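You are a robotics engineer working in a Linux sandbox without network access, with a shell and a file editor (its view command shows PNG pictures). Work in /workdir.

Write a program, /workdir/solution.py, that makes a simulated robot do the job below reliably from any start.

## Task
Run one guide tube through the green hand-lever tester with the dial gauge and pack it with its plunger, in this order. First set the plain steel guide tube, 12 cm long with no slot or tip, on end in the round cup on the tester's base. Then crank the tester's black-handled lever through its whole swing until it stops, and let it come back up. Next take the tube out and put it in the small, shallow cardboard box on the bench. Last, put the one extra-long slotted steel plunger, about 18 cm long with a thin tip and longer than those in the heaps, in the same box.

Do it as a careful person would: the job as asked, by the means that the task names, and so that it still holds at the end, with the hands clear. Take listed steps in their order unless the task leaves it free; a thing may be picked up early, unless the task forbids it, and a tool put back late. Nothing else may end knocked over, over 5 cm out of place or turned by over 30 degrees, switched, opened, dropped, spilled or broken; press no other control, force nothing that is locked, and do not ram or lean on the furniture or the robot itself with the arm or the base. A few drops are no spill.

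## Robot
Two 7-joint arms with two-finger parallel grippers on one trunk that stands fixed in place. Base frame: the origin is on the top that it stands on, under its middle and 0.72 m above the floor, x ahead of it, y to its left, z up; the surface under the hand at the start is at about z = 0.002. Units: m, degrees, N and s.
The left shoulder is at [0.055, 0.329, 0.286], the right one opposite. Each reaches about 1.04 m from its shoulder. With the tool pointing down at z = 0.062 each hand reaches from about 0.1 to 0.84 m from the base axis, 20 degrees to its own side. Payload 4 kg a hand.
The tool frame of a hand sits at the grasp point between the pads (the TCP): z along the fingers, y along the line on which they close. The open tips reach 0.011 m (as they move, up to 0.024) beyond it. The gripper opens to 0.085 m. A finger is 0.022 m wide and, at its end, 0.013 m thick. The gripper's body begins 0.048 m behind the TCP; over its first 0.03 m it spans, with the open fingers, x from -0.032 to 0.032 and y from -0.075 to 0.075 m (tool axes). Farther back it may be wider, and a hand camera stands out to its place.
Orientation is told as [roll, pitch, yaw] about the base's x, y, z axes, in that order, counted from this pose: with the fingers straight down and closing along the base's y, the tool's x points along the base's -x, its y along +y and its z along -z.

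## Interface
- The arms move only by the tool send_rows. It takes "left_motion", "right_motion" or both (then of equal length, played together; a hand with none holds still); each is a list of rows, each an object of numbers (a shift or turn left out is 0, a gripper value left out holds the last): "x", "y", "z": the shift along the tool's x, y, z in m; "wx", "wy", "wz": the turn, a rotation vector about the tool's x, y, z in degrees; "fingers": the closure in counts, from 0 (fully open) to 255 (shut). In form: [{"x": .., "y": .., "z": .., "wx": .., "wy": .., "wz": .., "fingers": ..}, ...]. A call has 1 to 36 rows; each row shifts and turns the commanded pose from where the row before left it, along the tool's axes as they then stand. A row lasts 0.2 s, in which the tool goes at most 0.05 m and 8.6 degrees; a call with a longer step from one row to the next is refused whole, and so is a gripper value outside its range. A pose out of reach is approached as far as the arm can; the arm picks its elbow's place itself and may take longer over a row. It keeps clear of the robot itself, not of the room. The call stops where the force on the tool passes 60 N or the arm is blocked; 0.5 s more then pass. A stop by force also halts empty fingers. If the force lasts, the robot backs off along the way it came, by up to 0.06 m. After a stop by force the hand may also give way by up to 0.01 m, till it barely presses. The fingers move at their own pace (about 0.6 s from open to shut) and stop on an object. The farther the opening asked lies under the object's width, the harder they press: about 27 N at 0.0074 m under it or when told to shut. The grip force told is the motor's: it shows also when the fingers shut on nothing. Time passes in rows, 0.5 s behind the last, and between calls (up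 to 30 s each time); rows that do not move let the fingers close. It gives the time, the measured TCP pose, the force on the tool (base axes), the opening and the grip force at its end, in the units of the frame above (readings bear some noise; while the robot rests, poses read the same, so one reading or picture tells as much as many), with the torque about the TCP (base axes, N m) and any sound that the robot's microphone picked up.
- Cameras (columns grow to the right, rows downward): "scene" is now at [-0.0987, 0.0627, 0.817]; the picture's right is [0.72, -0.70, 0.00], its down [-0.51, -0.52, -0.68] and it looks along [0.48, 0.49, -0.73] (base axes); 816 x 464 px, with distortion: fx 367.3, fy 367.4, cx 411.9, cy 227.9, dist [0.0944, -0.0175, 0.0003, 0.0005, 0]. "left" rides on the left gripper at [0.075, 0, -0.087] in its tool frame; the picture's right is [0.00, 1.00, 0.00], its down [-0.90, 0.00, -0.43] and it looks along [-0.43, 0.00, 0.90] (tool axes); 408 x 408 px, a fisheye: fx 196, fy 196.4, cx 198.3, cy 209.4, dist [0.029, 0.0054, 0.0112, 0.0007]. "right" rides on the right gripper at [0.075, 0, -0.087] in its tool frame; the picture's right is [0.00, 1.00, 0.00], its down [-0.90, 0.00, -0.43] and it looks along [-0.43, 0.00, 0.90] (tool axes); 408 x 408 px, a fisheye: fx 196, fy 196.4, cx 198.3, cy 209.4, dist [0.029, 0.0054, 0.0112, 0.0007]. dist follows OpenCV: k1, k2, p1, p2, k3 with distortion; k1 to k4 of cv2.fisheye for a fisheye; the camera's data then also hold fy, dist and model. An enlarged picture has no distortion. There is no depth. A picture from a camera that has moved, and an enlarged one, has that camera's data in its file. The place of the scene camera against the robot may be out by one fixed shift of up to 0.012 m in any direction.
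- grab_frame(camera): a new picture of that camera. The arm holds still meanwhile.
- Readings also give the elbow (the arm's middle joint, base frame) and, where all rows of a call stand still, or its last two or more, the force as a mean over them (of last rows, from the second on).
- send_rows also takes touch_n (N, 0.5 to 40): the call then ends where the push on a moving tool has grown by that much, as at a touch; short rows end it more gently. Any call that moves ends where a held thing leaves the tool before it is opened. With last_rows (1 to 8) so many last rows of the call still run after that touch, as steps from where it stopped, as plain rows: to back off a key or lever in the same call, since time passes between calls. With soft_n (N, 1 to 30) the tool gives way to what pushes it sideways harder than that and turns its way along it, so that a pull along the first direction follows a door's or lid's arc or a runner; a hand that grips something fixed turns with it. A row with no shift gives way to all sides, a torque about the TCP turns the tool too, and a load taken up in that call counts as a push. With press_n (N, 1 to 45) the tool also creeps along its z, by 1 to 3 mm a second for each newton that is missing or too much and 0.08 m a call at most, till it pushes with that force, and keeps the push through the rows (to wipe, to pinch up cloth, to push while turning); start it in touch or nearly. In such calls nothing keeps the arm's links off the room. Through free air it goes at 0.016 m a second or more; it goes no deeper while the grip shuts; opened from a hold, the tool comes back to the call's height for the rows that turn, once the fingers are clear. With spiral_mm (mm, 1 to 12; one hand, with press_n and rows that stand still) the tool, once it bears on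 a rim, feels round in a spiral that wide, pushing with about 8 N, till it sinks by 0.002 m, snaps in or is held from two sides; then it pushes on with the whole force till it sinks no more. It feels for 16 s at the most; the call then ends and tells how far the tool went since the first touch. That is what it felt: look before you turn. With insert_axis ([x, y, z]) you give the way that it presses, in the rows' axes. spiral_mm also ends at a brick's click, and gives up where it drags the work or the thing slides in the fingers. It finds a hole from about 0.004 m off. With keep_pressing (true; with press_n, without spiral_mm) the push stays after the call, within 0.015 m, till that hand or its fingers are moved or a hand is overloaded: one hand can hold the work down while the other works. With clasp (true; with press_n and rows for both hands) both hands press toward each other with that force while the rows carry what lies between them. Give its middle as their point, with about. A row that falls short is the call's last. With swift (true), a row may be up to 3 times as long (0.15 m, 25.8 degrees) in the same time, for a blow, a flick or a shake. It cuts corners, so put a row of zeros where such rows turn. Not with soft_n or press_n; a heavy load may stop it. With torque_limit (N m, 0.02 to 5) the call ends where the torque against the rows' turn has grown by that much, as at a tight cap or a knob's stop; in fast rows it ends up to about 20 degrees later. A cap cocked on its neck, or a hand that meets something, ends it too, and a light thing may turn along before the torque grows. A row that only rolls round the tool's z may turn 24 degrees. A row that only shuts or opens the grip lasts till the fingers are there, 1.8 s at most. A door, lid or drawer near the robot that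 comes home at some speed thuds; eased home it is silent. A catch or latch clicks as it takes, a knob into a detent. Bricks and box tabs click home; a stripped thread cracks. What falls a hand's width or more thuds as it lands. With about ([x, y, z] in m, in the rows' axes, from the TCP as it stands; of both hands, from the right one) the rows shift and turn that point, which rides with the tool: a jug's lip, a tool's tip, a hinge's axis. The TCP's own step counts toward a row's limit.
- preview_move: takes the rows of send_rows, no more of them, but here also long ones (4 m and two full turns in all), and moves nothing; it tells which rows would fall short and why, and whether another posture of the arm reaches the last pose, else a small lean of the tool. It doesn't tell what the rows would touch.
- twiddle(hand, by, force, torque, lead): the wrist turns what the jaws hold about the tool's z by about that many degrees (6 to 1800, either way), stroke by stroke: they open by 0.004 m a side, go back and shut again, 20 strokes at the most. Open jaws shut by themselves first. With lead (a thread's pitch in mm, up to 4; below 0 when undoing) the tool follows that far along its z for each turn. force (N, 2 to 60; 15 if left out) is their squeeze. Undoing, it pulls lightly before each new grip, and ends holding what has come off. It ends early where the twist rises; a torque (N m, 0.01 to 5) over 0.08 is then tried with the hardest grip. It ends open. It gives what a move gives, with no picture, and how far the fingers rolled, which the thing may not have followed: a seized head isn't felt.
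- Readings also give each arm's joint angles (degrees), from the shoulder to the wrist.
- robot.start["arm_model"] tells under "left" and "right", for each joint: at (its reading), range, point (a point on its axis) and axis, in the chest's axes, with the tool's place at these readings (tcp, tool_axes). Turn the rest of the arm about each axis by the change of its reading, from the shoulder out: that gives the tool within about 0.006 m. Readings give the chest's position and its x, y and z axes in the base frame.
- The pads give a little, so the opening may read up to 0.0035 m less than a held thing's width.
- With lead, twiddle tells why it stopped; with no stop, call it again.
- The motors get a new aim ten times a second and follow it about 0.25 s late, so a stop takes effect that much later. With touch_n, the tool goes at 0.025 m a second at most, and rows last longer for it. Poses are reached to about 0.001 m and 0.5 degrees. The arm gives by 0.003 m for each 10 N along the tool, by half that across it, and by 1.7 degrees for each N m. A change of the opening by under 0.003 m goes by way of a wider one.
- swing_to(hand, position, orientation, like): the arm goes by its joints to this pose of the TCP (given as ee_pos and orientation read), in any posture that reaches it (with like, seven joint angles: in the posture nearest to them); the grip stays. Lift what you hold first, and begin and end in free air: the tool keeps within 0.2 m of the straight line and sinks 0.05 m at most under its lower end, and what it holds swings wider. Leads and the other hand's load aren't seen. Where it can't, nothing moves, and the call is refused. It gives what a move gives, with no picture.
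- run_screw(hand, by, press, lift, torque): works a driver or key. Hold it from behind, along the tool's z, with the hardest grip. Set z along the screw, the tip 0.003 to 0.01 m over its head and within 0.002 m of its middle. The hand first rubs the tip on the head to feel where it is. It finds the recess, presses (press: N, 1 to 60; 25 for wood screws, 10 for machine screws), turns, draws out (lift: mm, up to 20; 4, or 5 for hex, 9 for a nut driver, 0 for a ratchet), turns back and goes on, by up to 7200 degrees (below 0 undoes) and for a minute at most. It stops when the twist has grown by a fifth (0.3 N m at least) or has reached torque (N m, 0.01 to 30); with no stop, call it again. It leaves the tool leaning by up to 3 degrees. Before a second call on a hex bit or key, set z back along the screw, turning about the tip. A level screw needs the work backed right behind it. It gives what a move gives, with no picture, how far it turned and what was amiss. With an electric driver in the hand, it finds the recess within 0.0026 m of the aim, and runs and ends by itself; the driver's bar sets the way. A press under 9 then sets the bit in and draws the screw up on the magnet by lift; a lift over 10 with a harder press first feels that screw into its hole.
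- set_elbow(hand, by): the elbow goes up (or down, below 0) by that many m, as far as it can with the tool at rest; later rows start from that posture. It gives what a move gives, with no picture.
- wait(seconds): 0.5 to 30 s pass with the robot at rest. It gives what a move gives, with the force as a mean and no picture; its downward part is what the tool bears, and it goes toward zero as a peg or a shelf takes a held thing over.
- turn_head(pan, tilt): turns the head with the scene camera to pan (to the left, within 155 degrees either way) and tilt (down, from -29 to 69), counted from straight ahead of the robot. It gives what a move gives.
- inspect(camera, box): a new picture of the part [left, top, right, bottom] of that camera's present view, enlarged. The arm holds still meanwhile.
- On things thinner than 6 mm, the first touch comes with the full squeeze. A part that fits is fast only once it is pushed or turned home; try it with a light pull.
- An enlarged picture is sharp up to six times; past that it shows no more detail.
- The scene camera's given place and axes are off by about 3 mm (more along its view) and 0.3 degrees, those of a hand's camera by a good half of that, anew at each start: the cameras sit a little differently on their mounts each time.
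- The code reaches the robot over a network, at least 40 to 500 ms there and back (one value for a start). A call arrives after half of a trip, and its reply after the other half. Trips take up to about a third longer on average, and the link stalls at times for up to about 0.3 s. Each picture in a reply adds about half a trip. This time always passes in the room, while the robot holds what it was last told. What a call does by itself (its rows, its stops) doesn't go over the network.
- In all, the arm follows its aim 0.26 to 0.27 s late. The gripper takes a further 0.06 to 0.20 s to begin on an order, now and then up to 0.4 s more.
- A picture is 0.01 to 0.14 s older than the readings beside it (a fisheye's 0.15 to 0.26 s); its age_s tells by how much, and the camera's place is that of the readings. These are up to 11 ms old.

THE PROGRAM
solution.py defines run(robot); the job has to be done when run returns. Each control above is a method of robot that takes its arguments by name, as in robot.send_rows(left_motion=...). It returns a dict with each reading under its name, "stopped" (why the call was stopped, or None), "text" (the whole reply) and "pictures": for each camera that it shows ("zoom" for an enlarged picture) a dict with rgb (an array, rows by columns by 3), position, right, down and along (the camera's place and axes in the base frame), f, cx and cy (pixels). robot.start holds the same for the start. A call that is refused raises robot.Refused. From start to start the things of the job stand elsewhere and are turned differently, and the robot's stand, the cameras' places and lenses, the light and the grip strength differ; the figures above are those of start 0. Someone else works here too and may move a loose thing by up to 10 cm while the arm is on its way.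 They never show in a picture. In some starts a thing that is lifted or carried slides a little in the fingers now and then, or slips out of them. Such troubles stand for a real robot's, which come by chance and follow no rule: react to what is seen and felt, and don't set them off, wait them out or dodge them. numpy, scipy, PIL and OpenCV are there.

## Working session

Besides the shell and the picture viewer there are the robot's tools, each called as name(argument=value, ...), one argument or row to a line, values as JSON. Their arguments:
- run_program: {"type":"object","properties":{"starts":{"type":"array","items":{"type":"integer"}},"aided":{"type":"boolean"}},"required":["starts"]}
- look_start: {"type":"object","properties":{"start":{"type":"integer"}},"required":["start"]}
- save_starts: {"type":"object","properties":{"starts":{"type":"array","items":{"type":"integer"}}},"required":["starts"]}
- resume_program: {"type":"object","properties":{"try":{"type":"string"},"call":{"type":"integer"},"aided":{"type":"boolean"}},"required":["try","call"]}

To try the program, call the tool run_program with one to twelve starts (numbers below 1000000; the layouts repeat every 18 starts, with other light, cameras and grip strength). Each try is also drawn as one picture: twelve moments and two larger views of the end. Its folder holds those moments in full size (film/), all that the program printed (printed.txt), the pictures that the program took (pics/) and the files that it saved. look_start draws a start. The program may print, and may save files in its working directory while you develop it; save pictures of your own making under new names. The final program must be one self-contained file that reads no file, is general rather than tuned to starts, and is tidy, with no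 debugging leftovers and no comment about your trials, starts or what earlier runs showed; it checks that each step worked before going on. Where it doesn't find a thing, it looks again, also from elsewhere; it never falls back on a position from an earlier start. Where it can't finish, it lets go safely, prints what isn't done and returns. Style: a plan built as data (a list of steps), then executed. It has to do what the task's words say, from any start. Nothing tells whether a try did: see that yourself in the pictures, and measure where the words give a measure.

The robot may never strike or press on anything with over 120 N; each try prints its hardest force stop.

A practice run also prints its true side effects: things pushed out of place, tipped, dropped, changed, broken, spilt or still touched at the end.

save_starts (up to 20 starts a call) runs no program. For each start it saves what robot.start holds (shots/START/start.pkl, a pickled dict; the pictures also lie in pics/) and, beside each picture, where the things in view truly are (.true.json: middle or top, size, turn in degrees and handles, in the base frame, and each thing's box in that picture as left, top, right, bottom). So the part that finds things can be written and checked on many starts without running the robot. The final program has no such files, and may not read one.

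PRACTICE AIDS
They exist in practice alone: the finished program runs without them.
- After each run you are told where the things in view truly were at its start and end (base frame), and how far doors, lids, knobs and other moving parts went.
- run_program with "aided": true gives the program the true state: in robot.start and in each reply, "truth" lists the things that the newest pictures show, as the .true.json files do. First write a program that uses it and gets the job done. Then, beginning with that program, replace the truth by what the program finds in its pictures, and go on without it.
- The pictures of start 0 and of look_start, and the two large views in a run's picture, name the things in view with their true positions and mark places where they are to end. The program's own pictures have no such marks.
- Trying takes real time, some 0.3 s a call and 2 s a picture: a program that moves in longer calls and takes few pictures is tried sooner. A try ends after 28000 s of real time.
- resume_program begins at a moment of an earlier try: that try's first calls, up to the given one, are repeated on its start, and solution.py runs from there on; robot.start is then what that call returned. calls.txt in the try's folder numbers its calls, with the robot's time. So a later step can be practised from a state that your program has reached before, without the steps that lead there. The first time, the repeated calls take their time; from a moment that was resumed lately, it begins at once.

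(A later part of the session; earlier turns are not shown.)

```bash
cd /workdir; ls; wc -l src/*.py; cat build.sh; cat src/a_kin.py src/b_things.py src/b_view.py
```

```text
build.sh
cam.py
dev.py
edit.py
explore_base.py
fake.py
inj.py
kin.py
lg.sh
old
pics
runs
s1.py
s2.py
s3.py
s4.py
s5.py
shots
slide.py
sm.py
solution.py
src
start0
t1.py
t10.py
t11.py
t12.py
t13.py
t14.py
t15.py
t16.py
t2.py
t3.py
t4.py
t5.py
t6.py
t7.py
t8.py
t9.py
tbl.py
  214 src/a_kin.py
   39 src/b_things.py
   92 src/b_view.py
  224 src/c_find.py
  202 src/d_plan.py
   92 src/e_hand.py
  427 src/f_job.py
   81 src/z_dev.py
   40 src/z_fault.py
 1411 total
#!/bin/bash
cd /workdir; cat src/a_kin.py src/b_things.py src/b_view.py src/c_find.py src/d_plan.py src/e_hand.py src/f_job.py > solution.py
for f in "$@"; do cat src/$f.py >> solution.py; done
from collections import namedtuple
from functools import partial
from itertools import islice, product

import cv2
import numpy as np
from scipy.spatial.transform import Rotation

UP = np.array([0.0, 0.0, 1.0])
FINGERS_DOWN = np.diag([-1.0, 1.0, -1.0])


def unit(v):
    v = np.asarray(v, float)
    return v / np.linalg.norm(v, axis=-1, keepdims=True)


def turn(axis, degrees):
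    return Rotation.from_rotvec(np.radians(degrees) * np.asarray(axis, float)).as_matrix()


def heading(degrees):
    return np.array([np.cos(np.radians(degrees)), np.sin(np.radians(degrees)), 0.0])


def bearing_of(T):
    return np.degrees(np.arctan2(T[1, 0], T[0, 0]))


def wrap(degrees):
    return (degrees + 180) % 360 - 180


def frame(origin, axes=None):
    T = np.eye(4)
    T[:3, 3] = origin
    if axes is not None:
        T[:3, :3] = axes
    return T


def carry_points(T, points):
    points = np.asarray(points, float)
    moved = points @ np.swapaxes(T[..., :3, :3], -1, -2)
    return moved + (T[..., :3, 3] if T.ndim == 2 else T[..., None, :3, 3])


def shifted(T, by):
    return frame(T[:3, 3] + by, T[:3, :3])


def tool_axes(roll, pitch, yaw):
    return Rotation.from_euler("xyz", [roll, pitch, yaw], degrees=True).as_matrix() @ FINGERS_DOWN


def level_frames(places):
    """Frames from rows of x, y, z, bearing, pitch: x along the bearing and raised by the pitch, y level, z below."""
    places = np.asarray(places, float)
    bearing, pitch = np.radians(places[..., 3]), np.radians(places[..., 4:5])
    ahead = np.stack([np.cos(bearing), np.sin(bearing), 0 * bearing], -1)
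    T = np.zeros(places.shape[:-1] + (4, 4))
    T[..., :3, 0] = np.cos(pitch) * ahead + np.sin(pitch) * UP
    T[..., :3, 1] = np.cross(ahead, UP)
    T[..., :3, 2] = np.sin(pitch) * ahead - np.cos(pitch) * UP
    T[..., :3, 3], T[..., 3, 3] = places[..., :3], 1
    return T


def place_of(T):
    """The inverse of level_frames."""
    ahead = unit(np.cross(UP, T[:3, 1]))
    return np.r_[T[:3, 3], np.degrees([np.arctan2(ahead[1], ahead[0]), np.arctan2(T[2, 0], T[:3, 0] @ ahead)])]


def between(a, b, count):
    """count poses on the straight way from a (left out) to b."""
    share = np.arange(1, count + 1)[:, None] / count
    twist = Rotation.from_matrix(a[:3, :3].T @ b[:3, :3]).as_rotvec()
    poses = np.tile(np.eye(4), (count, 1, 1))
    poses[:, :3, :3] = a[:3, :3] @ Rotation.from_rotvec(share * twist).as_matrix()
    poses[:, :3, 3] = a[:3, 3] + share * (b[:3, 3] - a[:3, 3])
    return poses


def gap(a, b):
    """Distance (m) and angle (degrees) between two poses."""
    angle = Rotation.from_matrix(a[:3, :3].T @ b[:3, :3]).magnitude()
    return np.linalg.norm(a[:3, 3] - b[:3, 3]), np.degrees(angle)


def subdivide(start, corners, step, step_degrees):
    poses = []
    for corner in corners:
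        far, angle = gap(start, corner)
        poses.extend(between(start, corner, int(max(1, np.ceil(far / step), np.ceil(angle / step_degrees)))))
        start = corner
    return np.array(poses)


class Arm:
    def __init__(self, start, hand):
        model = start["arm_model"][hand]
        chest = frame(start["chest position"], np.array(start["chest axes"]).T)
        self.zero = np.radians(model["at"])
        self.limits = np.radians(model["range"])
        self.points = carry_points(chest, model["point"])
        self.axes = unit(np.array(model["axis"]) @ chest[:3, :3].T)
        self.cross = np.array([np.cross(np.eye(3), axis) for axis in self.axes])
        self.tool = chest @ frame(model["tcp"], Rotation.from_matrix(np.array(model["tool_axes"]).T).as_matrix())
        tool, points, _ = self.forward(np.zeros((1, 7)))
        self.straight = tool[0, :3, :3]
        self.foot = points[0, 0] * [1, 1, 0]
        self.shoulder = self.foot + UP * points[0, 1, 2]
        self.upper, self.fore, self.wrist = np.diff([*points[0, [1, 3, 5], 2], tool[0, 2, 3]])

    def forward(self, q):
        n = len(q)
        R, t = np.tile(np.eye(3), (n, 1, 1)), np.zeros((n, 3))
        points, axes = np.empty((n, 7, 3)), np.empty((n, 7, 3))
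        angle = (q - self.zero)[:, :, None, None]
        turns = np.eye(3) + np.sin(angle) * self.cross + (1 - np.cos(angle)) * (self.cross @ self.cross)
        for j in range(7):
            points[:, j], axes[:, j] = R @ self.points[j] + t, R @ self.axes[j]
            R = R @ turns[:, j]
            t = points[:, j] - R @ self.points[j]
        tool = np.tile(np.eye(4), (n, 1, 1))
        tool[:, :3, :3], tool[:, :3, 3] = R @ self.tool[:3, :3], R @ self.tool[:3, 3] + t
        return tool, points, axes

    def settle(self, q, goals, rounds):
        for _ in range(rounds):
            tool, points, axes = self.forward(q)
            miss = np.c_[goals[:, :3, 3] - tool[:, :3, 3],
                         0.5 * np.cross(tool[:, :3, :3], goals[:, :3, :3], axis=1).sum(2)]
            J = np.concatenate([np.cross(axes, tool[:, None, :3, 3] - points), axes], 2)
            step = (J @ np.linalg.solve(J.transpose(0, 2, 1) @ J + 1e-4 * np.eye(6), miss[..., None]))[..., 0]
            q = q + step / np.maximum(1, np.abs(step).max(1, keepdims=True) / 0.3)
        return q, np.linalg.norm(miss, axis=1) < 0.004

    def track(self, q, paths):
        ways, followed = [], np.ones(len(q), bool)
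        for k in range(paths.shape[1]):
            q, there = self.settle(q, paths[:, k], 3)
            ways.append(q)
            followed &= there
        return np.stack(ways, 1), followed

    def margin(self, q):
        """Degrees left to the nearest joint limit; the elbow's count more, as the tool's pose fixes its angle."""
        return np.degrees(np.minimum(q - self.limits[:, 0], self.limits[:, 1] - q) * [1, 1, 1, 3, 1, 1, 1]).min(-1)

    def postures(self, poses, swings=range(-75, 76, 15)):
        """Joint angles that reach the poses, for several swings of the elbow and both wrist flips."""
        index = np.repeat(np.arange(len(poses)), len(swings))
        swing = np.radians(np.tile(swings, len(poses)))[:, None]
        goal = np.array(poses)[index]
        line = goal[:, :3, 3] - self.wrist * goal[:, :3, 2] - self.shoulder
        far = np.linalg.norm(line, axis=1)
        line = unit(line)
        side = unit(np.cross(UP, line))
        side = np.cos(swing) * side + np.sin(swing) * np.cross(line, side)
        bend = np.arccos(np.clip((far**2 - self.upper**2 - self.fore**2) / (2 * self.upper * self.fore), -1, 1))
        lift = np.arctan2(self.fore * np.sin(bend), self.upper + self.fore * np.cos(bend))[:, None]
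        along = np.cos(lift) * line + np.sin(lift) * np.cross(line, side)
        upper = np.stack([np.cross(side, along), side, along], 2)
        fore = upper @ Rotation.from_rotvec(bend[:, None] * [0, 1, 0]).as_matrix()
        shoulder, other = zyz(upper)
        shoulder = np.where(np.abs(shoulder[:, 2:]) <= np.abs(other[:, 2:]), shoulder, other) * [-1, 1, 1]
        wrists = zyz(fore.transpose(0, 2, 1) @ goal[:, :3, :3] @ self.straight.T)
        q = np.vstack([np.c_[shoulder, bend, wrist] for wrist in wrists])
        index = np.tile(index, 2)
        q, there = self.settle(q, np.array(poses)[index], 6)
        good = there & (self.margin(q) > 2)
        return q[good], index[good]


def zyz(R):
    """Both sets of z-y-z angles of rotation matrices."""
    tilt = np.arccos(np.clip(R[:, 2, 2], -1, 1))
    return [np.c_[np.arctan2(s * R[:, 1, 2], s * R[:, 0, 2]), s * tilt, np.arctan2(s * R[:, 2, 1], -s * R[:, 2, 0])]
            for s in (1, -1)]


def block(place, low, high, rounding=0.0):
    low, high = np.array(low, float), np.array(high, float)
    return place @ frame((low + high) / 2), (high - low) / 2 - rounding, rounding


def distance_to(blocks, points):
    nearest = np.full(points.shape[:-1], 1.0)
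    for place, half, rounding in blocks:
        out = np.abs((points - place[:3, 3]) @ place[:3, :3]) - half
        d = np.linalg.norm(np.maximum(out, 0), axis=-1) + np.minimum(out.max(-1), 0) - rounding
        nearest = np.minimum(nearest, d)
    return nearest


def tip_reach(opening):
    return 0.011 + 0.0133 * np.sqrt(max(0.0, 1 - (opening / 0.086) ** 2)) ** 1.6


def hand_spheres(opening):
    """Rows of x, y, z, radius in the tool frame that cover the wrist, the camera and the gripper."""
    half, tip = opening / 2, tip_reach(opening)
    spheres = [(0, 0, z, 0.042) for z in (-0.12, -0.15, -0.18, -0.21, -0.245, -0.28)]
    spheres += [(0.08, 0, -0.094, 0.022), (0.055, 0, -0.108, 0.012), (-0.038, 0, -0.096, 0.024)]
    spheres += [(0.06, y, -0.147, 0.021) for y in (-0.03, 0, 0.03)]
    for side in (-1, 1):
        spheres += [(x, side * (half + 0.007), tip - z, 0.0075) for x in (-0.005, 0.005) for z in (0.007, 0.019, 0.031)]
        spheres += [(0, side * (half + y), tip - 0.052, 0.012) for y in (0.009, 0.021)]
        spheres += [(x, side * (half / 2 + 0.012), tip / 2 - 0.058, 0.013) for x in (-0.009, 0.009)]
        spheres += [(0, side * 0.066, z, 0.013) for z in (-0.046, -0.066, -0.086)]
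        spheres += [(0, side * 0.016, -0.078, 0.032)]
    return np.array(spheres)


# A rod is a row of cylinders (from, to, radius) along its x; it is gripped at x = balance.
Rod = namedtuple("Rod", "name parts balance")
TUBE = Rod("guide tube", ((-0.059, 0.059, 0.007),), -0.008)
TUBE_ABOVE_RIM = Rod("guide tube", ((-0.059, -0.045, 0.007), (-0.045, 0.02, 0.007)), 0.0)
PLUNGER = Rod("long plunger", ((-0.0925, 0.0225, 0.01), (0.0225, 0.0925, 0.0035)), -0.028)

# Cuboids are a low and a high corner in the thing's own frame, which lies on the bench.
BOX = (-0.0935, -0.0585, 0.0), (0.0935, 0.0585, 0.048)
BOX_FLOOR = 0.004
BOX_WALLS = [((x * 0.093 - 0.001, -0.0585, 0), (x * 0.093 + 0.001, 0.0585, 0.048)) for x in (-1, 1)]
BOX_WALLS += [((-0.0935, y * 0.058 - 0.001, 0), (0.0935, y * 0.058 + 0.001, 0.048)) for y in (-1, 1)]
STRIP = (-0.128, -0.026, 0.0), (0.128, 0.026, 0.012)
STRIP_PARTS = [STRIP, ((-0.1, -0.022, 0), (0.1, 0.022, 0.051)), ((-0.042, -0.018, 0), (0.042, 0.018, 0.102))]

# The tester's frame lies under the cup, with x pointing away from the column.
PLATE = (-0.13, -0.066, 0.0), (0.059, 0.066, 0.022)
TESTER_PARTS = [((-0.13, -0.066, -0.05), (0.059, 0.066, 0.015)), ((-0.12, -0.027, 0), (-0.068, 0.027, 0.37)),
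                ((-0.12, -0.04, 0.287), (0.042, 0.055, 0.373)), ((-0.015, -0.015, 0.224), (0.015, 0.015, 0.44)),
                ((-0.02, -0.02, 0), (0.02, 0.02, 0.064))]
CUP_FLOOR, CUP_RIM, CUP_INNER, CUP_OUTER = 0.039, 0.063, 0.0143, 0.0194
CUP_LEAN = 36.0
LEVER_PIVOT, LEVER_REST, LEVER_SWING = (-0.045, 0.042, 0.329), -5.6, 80.0
HANDLE = Rod("lever handle", ((0.122, 0.216, 0.012),), 0.18)


def diameter(rod):
    return 2 * rod.parts[0][2]


def rod_spheres(rod):
    return np.array([(x, 0, 0, radius) for first, last, radius in rod.parts
                     for x in np.linspace(first + radius, last - radius, 7)])


def lever_frame(tester, angle):
    """The frame at the pivot with x along the lever, cranked by the angle."""
    return tester @ frame(LEVER_PIVOT, turn((0, 1, 0), LEVER_REST + angle - 90))


def ramp(values, low, high):
    return np.clip((values - low) / (high - low), 0, 1)


def log_colour(rgb):
    """Blueness, greenness and lightness of each pixel."""
    r, g, b = np.moveaxis(np.log(rgb.astype(np.float32) + 8), -1, 0)
    return np.dstack([b - r, g - (r + b) / 2, (r + g + b) / 3])


class View:
    """A picture of the hand camera: its geometry, and its colours counted from those of the bench's wood."""

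    def __init__(self, picture, tool, opening, wood=None):
        self.tool = tool
        self.eye = np.array(picture["position"], float)
        self.axes = np.array([picture["right"], picture["down"], picture["along"]], float)
        self.focal = np.array([picture["f"], picture.get("fy", picture["f"])])
        self.middle = np.array([picture["cx"], picture["cy"]]) - 0.5
        self.fisheye = picture["dist"] if picture.get("model") == "fisheye" else None
        self.colour = log_colour(picture["rgb"])
        self.open = self.unhidden(opening)
        if wood is None:
            ahead = Chart(tool[:3, 3], 0.15, 0.005, 0.0)
            wood = np.median(self.sample(self.colour, ahead.points), (0, 1))
        self.wood = wood
        self.colour -= wood
        blue, green, light = np.moveaxis(cv2.GaussianBlur(self.colour, (0, 0), 0.7), -1, 0)
        self.blue, self.light = blue, light
        self.steel = ramp(blue, 0.05, 0.45) * ramp(green, 0.08, 0.03) * ramp(light, -1.6, -1.0)
        self.paint = ramp(blue, 0.15, 0.35) * ramp(green, 0.01, 0.07)
        self.card = ramp(blue, -0.08, -0.3) * ramp(green, 0.1, 0.05)
        self.dark = ramp(light, -0.2, -0.6) * ramp(blue, -0.2, -0.05) * ramp(green, 0.0, -0.04)
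        self.bare = (np.abs(blue) < 0.15) & (np.abs(green) < 0.05) & (light > -0.55)

    def project(self, points):
        x, y, z = np.moveaxis((points - self.eye) @ self.axes.T, -1, 0)
        if self.fisheye is None:
            scale = 1 / np.maximum(z, 1e-3)
        else:
            off = np.hypot(x, y) + 1e-9
            angle = np.arctan2(off, z)
            scale = angle * np.polyval([*self.fisheye[::-1], 1], angle * angle) / off
        return np.stack([x * scale, y * scale], -1) * self.focal + self.middle

    def sample(self, image, points):
        return pick(image, self.project(points))

    def cover(self, points):
        """1 inside the convex outline of the points, 0 elsewhere."""
        mask = np.zeros(self.colour.shape[:2], np.float32)
        pixels = np.clip(self.project(points).reshape(-1, 2), -9999, 9999)
        return cv2.fillConvexPoly(mask, cv2.convexHull(pixels.round().astype(np.int32)), 1)

    def unhidden(self, opening):
        """1 where the picture shows the room, 0 on the hand itself and outside the lens's circle."""
        mask = np.zeros(self.colour.shape[:2], np.float32)
        if self.fisheye is None:
            mask[3:-3, 3:-3] = 1
        else:
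            cv2.circle(mask, tuple(self.middle.astype(int)), int(1.08 * self.focal[0]), 1, -1)
        spheres = hand_spheres(opening)
        spheres = spheres[spheres[:, 0] < 0.04]
        circle = np.linspace(0, 2 * np.pi, 16, endpoint=False)[:, None]
        for centre, radius in zip(carry_points(self.tool, spheres[:, :3]), spheres[:, 3]):
            sight = unit(centre - self.eye)
            if sight @ self.axes[2] > 0.3:
                side = unit(np.cross(sight, self.axes[1]))
                rim = centre + 1.15 * radius * (np.cos(circle) * side + np.sin(circle) * np.cross(sight, side))
                mask *= 1 - self.cover(rim)
        return mask


def pick(image, pixels):
    """The image's values at pixel places of any shape; 0 outside it."""
    flat = pixels.reshape(-1, 2).astype(np.float32)
    padded = np.zeros((-(-len(flat) // 1024) * 1024, 2), np.float32)
    padded[:len(flat)] = flat
    values = cv2.remap(image.astype(np.float32, copy=False), padded.reshape(-1, 1024, 2), None, cv2.INTER_LINEAR)
    return values.reshape(len(padded), -1)[:len(flat)].reshape(pixels.shape[:-1] + image.shape[2:])


class Chart:
    """A square grid of level points around a middle: rows go along y, columns along x."""

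    def __init__(self, middle, reach, step, height):
        ticks = step * np.arange(-round(reach / step), round(reach / step) + 1)
        x, y = np.meshgrid(middle[0] + ticks, middle[1] + ticks)
        self.points, self.step = np.dstack([x, y, np.full_like(x, height)]), step
        self.far = np.hypot(x - middle[0], y - middle[1])
```

```bash
cd /workdir; cat src/c_find.py
```

```text
def outside(x, y, low, high):
    """How far points lie outside a rectangle; below 0 inside it."""
    return np.max([low[0] - x, x - high[0], low[1] - y, y - high[1]], 0)


def contrast(inside, around, strictness=1.0):
    return (inside / inside.sum() - strictness * around / around.sum()).astype(np.float32)


def search(view, feature, chart, pattern, reach, turns, doubt=0.0):
    """The level frame in the chart at which the weakest part of a pattern answers best, and that answer."""
    seen = view.sample(feature * view.open, chart.points)
    grid = Chart((0, 0), reach, chart.step, 0.0).points
    best, place = -np.inf, None
    for degrees in turns:
        x, y, _ = np.moveaxis(grid @ turn(UP, degrees), -1, 0)
        answer = np.min([cv2.filter2D(seen, -1, part, borderType=cv2.BORDER_CONSTANT) for part in pattern(x, y)], 0)
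        answer = answer - doubt
        at = np.unravel_index(answer.argmax(), answer.shape)
        if answer[at] > best:
            best, place = answer[at], frame(chart.points[at] * [1, 1, 0], turn(UP, degrees))
    return place, best


def fit(view, feature, outline, guess, spread, blurs, either_way=False):
    """Moves a thing from a guessed frame until its outline lies on the picture's edges.

    spread gives the doubt along and about the thing's axes (m, degrees). Returns the frame and, for each piece
    of the outline, how much the feature drops across it."""
    random = np.random.default_rng(0)
    spread = np.array(spread, float)
    layers = feature.reshape(*feature.shape[:2], -1)

    def frames(changes):
        T = np.tile(np.eye(4), (len(changes), 1, 1))
        T[:, :3, 3] = (changes * spread)[:, :3]
        T[:, :3, :3] = Rotation.from_rotvec((changes * spread)[:, 3:], degrees=True).as_matrix()
        return guess @ T

    def drops(changes):
        T = frames(changes)
        pixels = view.project(carry_points(T, points.reshape(-1, 3)))
        slope = pick(across, pixels) * normals[:, :1] + pick(down, pixels) * normals[:, 1:]
        drop = -slope.reshape(len(T), *points.shape[:2], -1).mean(2)
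        return np.linalg.norm(drop, axis=-1) if either_way else drop[..., 0]

    mean, scatter = np.zeros(6), np.eye(6)
    for blur in blurs:
        smooth = cv2.GaussianBlur(layers, (0, 0), blur).reshape(layers.shape)
        weight = 2.5 * blur * cv2.erode(view.open, np.ones((int(2 * blur) + 1,) * 2))[..., None]
        down, across = (slope * weight for slope in np.gradient(smooth, axis=(0, 1)))
        place = frames(mean[None])[0]
        points, outward = outline(carry_points(np.linalg.inv(place), view.eye))
        ends = view.project(carry_points(place, np.stack([points, points + 1e-3 * outward]).reshape(2, -1, 3)))
        normals = unit(ends[1] - ends[0])
        scatter = scatter + 0.02 * np.eye(6)
        for _ in range(8):
            changes = random.multivariate_normal(mean, scatter, 200)
            merit = drops(changes).mean(1) - 0.002 * (changes**2).sum(1)
            chosen = changes[np.argsort(-merit)[:25]]
            scatter = 0.3 * scatter + 0.7 * (chosen - mean).T @ (chosen - mean) / len(chosen)
            mean = chosen.mean(0)
    return frames(mean[None])[0], drops(mean[None])[0]


PIECE = np.linspace(-0.8, 0.8, 10)[:, None]


def cuboid_outline(low, high):
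    """The four level edges of an upright cuboid that part it from the bench, as seen from an eye."""
    low, high = np.array(low), np.array(high)

    def outline(eye):
        points, outward = [], []
        for axis, sign in ((0, 1), (0, -1), (1, 1), (1, -1)):
            out, along = sign * np.eye(3)[axis], np.eye(3)[1 - axis]
            edge = (low + high) / 2 + (out + PIECE * along) * (high - low) / 2
            edge[:, 2] = low[2] if (eye - edge[0]) @ out > 0 else high[2]
            points.append(edge)
            outward.append(np.tile(out, (len(PIECE), 1)))
        return np.array(points), np.array(outward)
    return outline


def cuboid_pattern(low, high, slack):
    def pattern(x, y):
        out = outside(x, y, low, high)
        return [contrast(out < 0, (out > slack) & (out < slack + 0.015))]
    return pattern


def stretches(rod):
    """The rod's parts, cut into short cylinders."""
    for first, last, radius in rod.parts:
        cuts = np.linspace(first, last, max(round((last - first) / 0.038), 1) + 1)
        yield from ((a, b, radius) for a, b in zip(cuts, cuts[1:]))


def rod_outline(rod):
    """Pieces of a rod's outline: its two ends first, then both sides stretch by stretch."""
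    def outline(eye):
        far = np.hypot(eye[1], eye[2])
        toward = eye * [0, 1, 1] / far
        along = np.eye(3)[0]
        side = np.cross(along, toward)
        points, outward = [], []
        for sign, end, radius in ((-1, rod.parts[0][0], rod.parts[0][2]), (1, rod.parts[-1][1], rod.parts[-1][2])):
            facing = -np.sign(sign * (eye[0] - end))
            points.append(end * along + radius * (PIECE * side + facing * np.sqrt(1 - PIECE**2) * toward))
            outward.append(np.tile(sign * along, (len(PIECE), 1)))
        for (first, last, radius), sign in product(stretches(rod), (-1, 1)):
            out = radius / far * toward + sign * np.sqrt(1 - (radius / far) ** 2) * side
            points.append((first + last + PIECE * (last - first)) / 2 * along + radius * out)
            outward.append(np.tile(out, (len(PIECE), 1)))
        return np.array(points), np.array(outward)
    return outline


def rod_pattern(rod, strictness):
    def pattern(x, y):
        outs = [outside(x, y, (first, -radius), (last, radius)) for first, last, radius in stretches(rod)]
        off = np.min(outs, 0)
        return [0.007 / min(radius, 0.007) * contrast(out < 0, (off > 0.004) & (out < 0.014), strictness)
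                for out, (_, _, radius) in zip(outs, stretches(rod))]
    return pattern


def rim_outline(eye):
    """The outer and the inner edge of the cup's bright rim."""
    angle = np.linspace(0, 2 * np.pi, 40, endpoint=False).reshape(4, -1)
    out = np.dstack([np.cos(angle), np.sin(angle), 0 * angle])
    return np.vstack([CUP_OUTER * out, CUP_INNER * out]) + CUP_RIM * UP, np.vstack([out, -out])


def tester_pattern(x, y):
    out, off = outside(x, y, *PLATE), np.hypot(x, y)
    return [contrast((out < 0) & (off > 0.035), (out > 0.008) & (out < 0.025)),
            contrast((out < 0) & (off > 0.035) & (off < 0.05), off < 0.025)]


def corners_of(place, low, high):
    return carry_points(place, list(product(*zip(low, high))))


def rod_ends(rod, place):
    return carry_points(place, [(rod.parts[0][0], 0, 0), (rod.parts[-1][1], 0, 0)])


def beyond(place, cuboid, points):
    """How far points lie outside a cuboid's ground plan."""
    x, y, _ = np.moveaxis(carry_points(np.linalg.inv(place), points), -1, 0)
    return outside(x, y, *cuboid)


def spot_tester(view, middle):
    place, answer = search(view, view.paint, Chart(middle, 0.5, 0.005, PLATE[1][2]), tester_pattern, 0.18, range(0, 360, 6))
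    if answer > 0.35:
        return fit(view, view.paint, cuboid_outline(*PLATE), place, (0.006, 0.006, 0, 0, 0, 3), (3, 1.5, 1))[0]


def spot_strip(view, middle):
    place, answer = search(view, view.dark, Chart(middle, 0.45, 0.005, 0.01), cuboid_pattern(*STRIP, 0.006), 0.16, range(0, 180, 5))
    if answer > 0.35:
        return fit(view, view.dark, cuboid_outline(*STRIP), place, (0.006, 0.004, 0, 0, 0, 3), (2, 1))[0]


def spot_box(view, middle, reach, hints=()):
    """The box's frame. A half hidden box can mislead the search, so the frames in hints are tried as well."""
    chart = Chart(middle, reach + 0.14, 0.005, 0.035)
    found, answer = search(view, view.card, chart, cuboid_pattern(*BOX, 0.015), 0.16, range(0, 180, 6), chart.far > reach)
    place, drops = max((fit(view, view.card, cuboid_outline(*BOX), guess, (0.012, 0.012, 0, 0, 0, 6), (8, 4, 2, 1))
                        for guess in (found, *hints)), key=lambda fitted: fitted[1].sum())
    if answer > 0.2 and (np.sort(drops)[1] > 0.1 or min(drops[:2].max(), drops[2:].max()) > 0.25):
        return place


def spot_rod(view, rod, middle, reach, bench, hidden=(), boxed=False):
    """The level frame of a lying rod within reach of a point; the (rod, frame) pairs in hidden are left aside."""
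    steel, radius = view.steel, diameter(rod) / 2
    if bench.box is not None:
        inside = view.cover(corners_of(bench.box, (-0.092, -0.057, 0.004), (0.092, 0.057, 0.03)))
        steel = inside * ramp(view.blue, -0.15, 0.35) + (1 - inside) * steel * (not boxed)
    for other, place in hidden:
        for first, last, r in other.parts:
            steel = steel * (1 - view.cover(corners_of(place, (first - 0.003, -r - 0.001, -r / 2), (last + 0.003, r + 0.001, r / 2))))
    chart = Chart(middle, reach + 0.11, 0.003, radius)
    place, answer = search(view, steel, chart, rod_pattern(rod, 1 if boxed else 2), 0.11, range(0, 180 * len(rod.parts), 5),
                           0.7 * chart.far * (not boxed) + (chart.far > reach))
    if answer < 0.2:
        return None
    centre = place[:3, 3] + radius * UP
    centre += (view.eye - centre) * bench.support(centre) / (view.eye - centre)[2]
    guess = level_frames([*centre, bearing_of(place), 0])
    return fit(view, steel, rod_outline(rod), guess, (0.005, 0.003, 0, 0, 0, 3), (3, 1.5, 1))[0]


def prominence(view, feature, rod, place):
    """How much more of a feature a rod shows than the ground beside it, on the rod's weakest stretch."""
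    side = unit(np.cross(place[:3, 0], view.eye - place[:3, 3]))
    margins = []
    for first, last, radius in stretches(rod):
        band = carry_points(place, np.linspace(first, last, 12)[:, None] * [1, 0, 0]) + radius * PIECE[:, None] / 2 * side
        on, left, right = (np.median(view.sample(feature, band + by * radius * side)) for by in (0, -1.8, 1.8))
        margins.append(on - (left + right) / 2)
    return min(margins)


def likeness(view, feature, rod, place):
    """The pixels that a rod would cover and that show the feature, less those that don't."""
    points, _ = rod_outline(rod)(carry_points(np.linalg.inv(place), view.eye))
    return (view.cover(carry_points(place, points.reshape(-1, 3))) * view.open * (2 * feature - 1)).sum()


def changes(view, before, place):
    """Where a picture differs from an earlier one from the same pose, for things as far off as the place."""
    rows, columns = np.mgrid[:len(view.open), :len(view.open)]
    rays = np.dstack([(np.dstack([columns, rows]) - view.middle) / view.focal, np.ones_like(rows)]) @ view.axes
    points = view.eye + rays * np.linalg.norm(place - view.eye)
    now, then = (cv2.GaussianBlur(colour, (0, 0), 1.0) for colour in (view.colour, before.sample(before.colour, points)))
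    now -= np.median(now - then, (0, 1))
    change = now - np.clip(now, cv2.erode(then, np.ones((7, 7))), cv2.dilate(then, np.ones((7, 7))))
    return ramp(np.linalg.norm(change * np.float32([1, 2, 1]), axis=-1), 0.02, 0.12) * before.sample(before.open, points)
```

```bash
cd /workdir; cat src/d_plan.py src/e_hand.py
```

```text
HOME = np.radians([0, 0, 0, 90, 0, 90, 90])
# Cuboids around the arm's foot that the hand stays out of: the other arm's side, the trunk's, and off the bench.
KEEP_OUT = [((-2, -2, -1), (2, -0.48, 2)), ((-2, -2, -1), (-0.1, -0.15, 2)), ((-2, 0.7, -1), (2, 2, 2))]


def strain(margin, least, ample):
    """0 for an ample margin, rising to 1 at the least that will do; endless below that."""
    return np.where(margin < least, np.inf, ramp(margin, ample, least) ** 2)


def hold_for(rod, tilt, backward=False, deeper=0.0):
    """The rod's frame in the tool frame, for a leaning hand whose fingertips end just short of the rod's far side."""
    lean, radius = np.radians(tilt), diameter(rod) / 2
    rise = tip_reach(2 * radius) * np.cos(lean) + 0.011 * np.sin(lean) + 0.0015 - radius - deeper
    along = rod.balance - (-1 if backward else 1) * rise * np.tan(lean)
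    return np.linalg.inv(level_frames([along, 0, rise, 180 * backward, tilt])) @ level_frames(np.zeros(5))


def lying_spot(place, lift):
    """A spot is three places of a rod, from the one where the carrying ends to the one where it rests."""
    return np.array(place) + np.array([[0, 0, lift, 0, 0], [0, 0, 0.02, 0, 0], [0, 0, 0, 0, 0]])


def cup_spot(place):
    """The tube comes in from the side, under the ram, is brought upright on the way and goes straight down."""
    return np.array(place) + np.array([[*(0.09 * heading(place[3])[:2]), 0.042, 0, 20], [0, 0, 0.042, 0, 0], [0, 0, 0, 0, 0]])


def upended(place):
    return place[4] < -45


def resample(places, count):
    """Evenly spread places along the lines through the given ones."""
    steps = np.diff(places, axis=0)
    length = np.r_[0, np.cumsum(np.linalg.norm(steps * [1, 1, 1, 0.002, 0.002], axis=1) + 1e-6)]
    return np.stack([np.interp(np.linspace(0, length[-1], count), length, column) for column in np.transpose(places)], 1)


def crossing(start, end, via, height, long_way):
    """Places that take a rod up, over a point to the side of the straight line, and down, turning it on the way."""
    swing = wrap(end[3] - start[3])
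    end = np.r_[end[:3], start[3] + swing - long_way * np.copysign(360, swing), end[4]]
    corners = np.array([start, start, (start + end) / 2, end, end])
    corners[1:4, 2] = np.maximum(corners[1:4, 2], height)
    corners[2, :2] += via
    return resample(corners, 24)


class Bench:
    """What the pictures have shown of the bench, and the room that it leaves the arm."""

    def __init__(self, arm):
        self.arm = arm
        self.tester = self.strip = self.box = None
        self.rods = {}
        self.chart = Chart(arm.foot + [0.36, 0.03, 0], 0.45, 0.005, 0.0)
        self.bare = np.zeros(self.chart.points.shape[:2], bool)

    def note_bare(self, view):
        self.bare |= view.sample(view.bare * view.open, self.chart.points) > 0.9

    def bare_around(self, points):
        """How far the wood is bare around points, not counting the rods."""
        disc = cv2.getStructuringElement(cv2.MORPH_ELLIPSE, (7, 7))
        bare = cv2.morphologyEx(self.bare.astype(np.uint8), cv2.MORPH_CLOSE, disc)
        reach = cv2.distanceTransform(bare, cv2.DIST_L2, 3) * self.chart.step
        return pick(reach, (points[..., :2] - self.chart.points[0, 0, :2]) / self.chart.step)

    def support(self, point):
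        """The height of what a rod lies on at this point."""
        if self.box is not None and beyond(self.box, BOX, point) < 0:
            return BOX_FLOOR
        return PLATE[1][2] if beyond(self.tester, PLATE, point) < 0 else 0.0

    def blocks(self, without=()):
        found = [block(frame(self.arm.foot), *part) for part in KEEP_OUT]
        for name, place, parts in (("tester", self.tester, TESTER_PARTS), ("strip", self.strip, STRIP_PARTS),
                                   ("box", self.box, BOX_WALLS)):
            if place is not None and name not in without:
                found += [block(place, *part) for part in parts]
        if self.tester is not None and HANDLE not in without:
            found.append(block(lever_frame(self.tester, 0), (0, -0.013, -0.013), (0.222, 0.013, 0.013), 0.012))
        for rod, place in self.rods.items():
            if rod not in without:
                found += [block(place, (a, -r, -r), (b, r, r), r) for a, b, r in rod.parts]
        return found

    def room(self, frames, spheres, without=(), floor=-0.01):
        """The distance from spheres that ride on the frames to the nearest thing."""
        centres = carry_points(frames, spheres[:, :3])
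        shoulder = block(frame(self.arm.foot), (-0.052, -0.052, -0.1), (0.052, 0.052, 0.345), 0.052)
        nearest = np.minimum(distance_to(self.blocks(without) + [shoulder], centres), centres[..., 2] - floor)
        return (nearest - spheres[:, 3]).min(-1)

    def arm_room(self, q, without=()):
        _, joints, _ = self.arm.forward(q.reshape(-1, 7))
        share = np.linspace(0, 1, 7)[:, None]
        points = np.concatenate([joints[:, [a]] + share * (joints[:, [b]] - joints[:, [a]]) for a, b in ((1, 3), (3, 5))], 1)
        nearest = np.minimum(distance_to(self.blocks({"strip", "box", TUBE, PLUNGER, *without}), points), points[..., 2] - 0.06)
        return nearest.min(1).reshape(q.shape[:-1]) - 0.06

    def follow(self, q, paths, least=6.0, without=()):
        """The cost of leading the tool along paths from postures, and the postures that it ends in."""
        ways, followed = self.arm.track(q, paths)
        cost = np.where(followed, strain(self.arm.margin(ways).min(1), least, 25), np.inf)
        good = np.isfinite(cost)
        cost[good] += strain(self.arm_room(ways[good][:, ::-2], without).min(1), 0.015, 0.07)
        return cost + 0.02 * np.abs(np.diff(ways, axis=1)).sum((1, 2)), ways[:, -1]

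    def best_entry(self, paths, costs, q_now, without=()):
        """Of several paths of the tool: the cost and number of the best, and the posture to begin it in."""
        usable = np.flatnonzero(np.isfinite(costs))
        q, index = self.arm.postures(paths[usable, 0]) if len(usable) else ([], [])
        if not len(q):
            return np.inf, None, None
        total = costs[usable[index]] + self.follow(q, paths[usable[index]], without=without)[0]
        total += 0.15 * np.abs(q - q_now).max(1) + 0.1 * np.abs(q - HOME)[:, [2, 4]].sum(1)
        best = total.argmin()
        return total[best], usable[index[best]], q[best]

    def carries(self, rod, hold, start, spots, vias, heights):
        """Ways to bring a held rod from a place to rest on one of the spots: (cost, spot number, rod's places)."""
        options = list(product(range(len(spots)), vias, heights, (0, 1)))
        ways = np.array([crossing(start, spots[k][0][0], via, height, long_way) for k, via, height, long_way in options])
        index = np.array([option[0] for option in options])
        frames, grip = level_frames(ways), np.linalg.inv(hold)
        hand = hand_spheres(diameter(rod) + 0.012)
        rooms = np.minimum(self.room(frames @ grip, hand, {rod}), self.room(frames, rod_spheres(rod), {rod}, 0.0))
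        ends = np.array([resample(spot, 6) for spot, _ in spots])
        ends_room = self.room(level_frames(ends) @ grip, hand, {"box", TUBE, PLUNGER}).min(1)
        cost = (strain(ends_room, 0.004, 0.03) + [extra for _, extra in spots])[index]
        cost += strain(rooms.min(1) + np.maximum(0, 0.02 - rooms[:, 0]), 0.014, 0.03)
        danger = 1 + 15 * ways[:, 1:, 2] + 5 * ramp(self.bare_around(ways[:, 1:]), 0.06, 0.02)
        cost += 0.5 * (danger * np.linalg.norm(np.diff(ways[..., :3], axis=1), axis=-1)).sum(1)
        return cost, index, np.concatenate([ways, ends[index, 1:]], 1)

    def in_cup(self, bearing, lean=0):
        """The tube's place in the cup: upright, or leaning on the rim toward (1) or away from (-1) the bearing."""
        middle = carry_points(self.tester, (CUP_FLOOR + TUBE.parts[0][1] - 0.007 * abs(lean)) * UP)
        return np.r_[middle + 0.026 * lean * heading(bearing), bearing, -90 - CUP_LEAN * lean]

    def box_spots(self, rod, diagonals=(1, -1)):
        """The least crowded spots in the box. The plunger fits only along a diagonal; the tube goes beside that."""
        x, y, angle = (-0.032, 0.013, 33.0) if rod is TUBE else (0.001, -0.001, 28.0)
        fingers = np.array([(rod.balance, side * 0.017, 0, 0.01) for side in (-1, 1)])
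        spots = []
        for side, end in product(diagonals, (1, -1)):
            middle = carry_points(self.box, (end * x, end * side * y, BOX_FLOOR + diameter(rod) / 2))
            place = np.r_[middle, bearing_of(self.box) + side * angle + 90 - 90 * end, 0]
            rest = level_frames(place)
            for_rod, for_fingers = (self.room(rest, spheres, {rod, "box"}, -1) for spheres in (rod_spheres(rod), fingers))
            spots.append((lying_spot(place, 0.1), 4 * ramp(for_rod, 0.0, -0.007) + ramp(for_fingers, 0.004, -0.012)))
        least = min(cost for _, cost in spots)
        return [(spot, cost) for spot, cost in spots if cost < least + 2]

    def free_spots(self, rod, near):
        """Spots on bare wood from which a rod is easily picked up again: the nearest two for each of eight bearings."""
        points = self.chart.points[::6, ::6].reshape(-1, 3) + diameter(rod) / 2 * UP
        reach = np.linalg.norm(points - self.arm.foot, axis=1)
        points = points[(reach > 0.27) & (reach < 0.55) & (self.bare_around(points) > 0.05)]
        spots = []
        for by in range(-180, 180, 45) if len(points) else ():
            places = np.array([[*point, near[3] + by, 0] for point in points])
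            frames = level_frames(places)
            room = np.minimum(self.room(frames, rod_spheres(rod), {rod}, -1),
                              self.bare_around(carry_points(frames, rod_spheres(rod)[:, :3])).min(1) + 0.02)
            cost = strain(room, 0.04, 0.08) + np.linalg.norm((places - near) * [3, 3, 0, 0.003, 0], axis=1)
            spots += [(lying_spot(places[k], 0.05), cost[k]) for k in np.argsort(cost)[:2] if np.isfinite(cost[k])]
        return spots

    def swing_is_clear(self, a, b, opening):
        count = int(np.degrees(np.abs(b - a).max()) / 3) + 3
        q = np.linspace(a, b, count)
        tools = self.arm.forward(q)[0]
        rooms = np.minimum(self.room(tools, hand_spheres(opening), floor=0.06), self.arm_room(q))
        gain = 0.001 * np.arange(count) - 0.003
        return (rooms >= np.minimum(0.03, np.minimum(rooms[0] + gain, rooms[-1] + gain[::-1]))).all()

    def routes(self, start, goal, opening):
        """Lists of postures that lead an empty hand to the goal by clear swings, the shortest first."""
        if self.swing_is_clear(start, goal, opening):
            yield [goal]
        random = np.random.default_rng(0)
        vias = start + np.clip(random.uniform(-0.2, 1.2, (600, 1)), 0, 1) * (goal - start)
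        vias[:, 1:4] += random.uniform(0, 1.3, (600, 1)) * (HOME - vias)[:, 1:4]
        vias += random.uniform(0, 0.5, (600, 1)) * random.normal(size=vias.shape)
        rooms = np.minimum(self.room(self.arm.forward(vias)[0], hand_spheres(opening), floor=0.06), self.arm_room(vias))
        vias = vias[(rooms > 0.05) & (self.arm.margin(vias) > 10)]
        vias = vias[np.argsort(np.abs(vias - start).max(1) + np.abs(vias - goal).max(1))]
        firsts, lasts = [], []
        for via in vias:
            first, last = self.swing_is_clear(start, via, opening), self.swing_is_clear(via, goal, opening)
            if first and last:
                yield [via, goal]
            firsts += [via] * bool(first)
            lasts += [via] * bool(last)
        for first, last in product(firsts[:20], lasts[:20]):
            if self.swing_is_clear(first, last, opening):
                yield [first, last, goal]


class Setback(Exception):
    """A step didn't go as planned."""


class Hand:
    """The left arm with its gripper and camera."""

    def __init__(self, robot):
        self.robot, self.reading = robot, robot.start
        self.arm = Arm(robot.start, "left")
        self.first_view = View(robot.start["pictures"]["left"], self.pose, self.width)

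    @property
    def pose(self):
        return frame(self.reading["left_ee_pos"], tool_axes(*self.reading["left_orientation"]))

    @property
    def q(self):
        return np.radians(self.reading["left_joint angles"])

    @property
    def width(self):
        return self.reading["left_grip_width"]

    @property
    def force(self):
        return np.array(self.reading["left_ft_force"])

    def holds(self, rod):
        return -0.004 < self.width - diameter(rod) < 0.0025

    def look(self, points=None):
        """A new picture, enlarged around the points if there are any."""
        if points is None:
            picture = self.robot.grab_frame(camera="left")["pictures"]["left"]
        else:
            pixels = self.first_view.project(carry_points(self.first_view.tool @ np.linalg.inv(self.pose), points))
            middle, half = (pixels.min(0) + pixels.max(0)) / 2, max(np.ptp(pixels, axis=0).max() / 2, 34)
            box = np.clip(np.r_[middle - half, middle + half], 0, len(self.first_view.open))
            picture = self.robot.inspect(camera="left", box=[int(edge) for edge in box])["pictures"]["zoom"]
        return View(picture, self.pose, self.width, self.first_view.wood)

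    def grip(self, opening):
        self.reading = self.robot.send_rows(left_motion=[{"fingers": round(255 * (1 - opening / 0.085))}])

    def swing(self, q):
        """Goes straight by the joints, in legs over which the tool stays near a straight line."""
        poses = self.arm.forward(np.linspace(self.q, q, 20))[0]
        path, pose = poses[:, :3, 3], poses[-1]
        astray = np.linalg.norm(path[:, None] - np.linspace(path[0], path[-1], 40), axis=-1).min(1).max()
        if astray > 0.15 or path[:, 2].min() < min(path[0, 2], path[-1, 2]) - 0.035:
            self.swing((self.q + q) / 2)
            self.swing(q)
            return
        angles = Rotation.from_matrix(pose[:3, :3] @ FINGERS_DOWN).as_euler("xyz", degrees=True)
        self.reading = self.robot.swing_to(hand="left", position=pose[:3, 3].tolist(), orientation=angles.tolist(),
                                           like=np.degrees(q).tolist())
        if self.reading["stopped"]:
            raise Setback("a swing was stopped: " + self.reading["stopped"])

    def glide(self, corners, step=0.02, touch=None):
        """Leads the tool through poses; tells whether a touch ended the move."""
        touched = self.play([self.pose, *corners], step, touch)
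        far, angle = gap(self.pose, corners[-1])
        if not touched and (far > 0.012 or angle > 4):
            raise Setback("the hand fell short of its aim")
        return touched

    def play(self, corners, step, touch=None):
        """Sends the rows that lead from the first pose through the others, easing in and out."""
        dense = np.concatenate([corners[:1], subdivide(corners[0], corners[1:], step / 6, 1.0)])
        effort = np.r_[0, np.cumsum([max(far / step, angle / 5) for far, angle in map(gap, dense, dense[1:])])]
        count = int(np.ceil(effort[-1] + 2))
        pace = np.minimum(np.minimum(np.arange(count) + 1, count - np.arange(count)), 3)
        marks = np.searchsorted(effort, np.cumsum(pace) / pace.sum() * effort[-1] - 1e-9)
        poses = dense[np.r_[0, np.minimum(marks, len(dense) - 1)]]
        rows = []
        for change in np.linalg.inv(poses[:-1]) @ poses[1:]:
            values = np.r_[change[:3, 3], Rotation.from_matrix(change[:3, :3]).as_rotvec(degrees=True)]
            rows.append(dict(zip(("x", "y", "z", "wx", "wy", "wz"), values.tolist())))
        rows += [{"x": 0.0}] * 2
        options = {} if touch is None else {"touch_n": touch}
        for part in np.array_split(np.arange(len(rows)), -(-len(rows) // 36)):
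            self.reading = self.robot.send_rows(left_motion=[rows[k] for k in part], **options)
            why = self.reading["stopped"]
            if why and "as much as was asked" in why:
                return True
            if why:
                raise Setback("a move was stopped: " + why)
        return False
```

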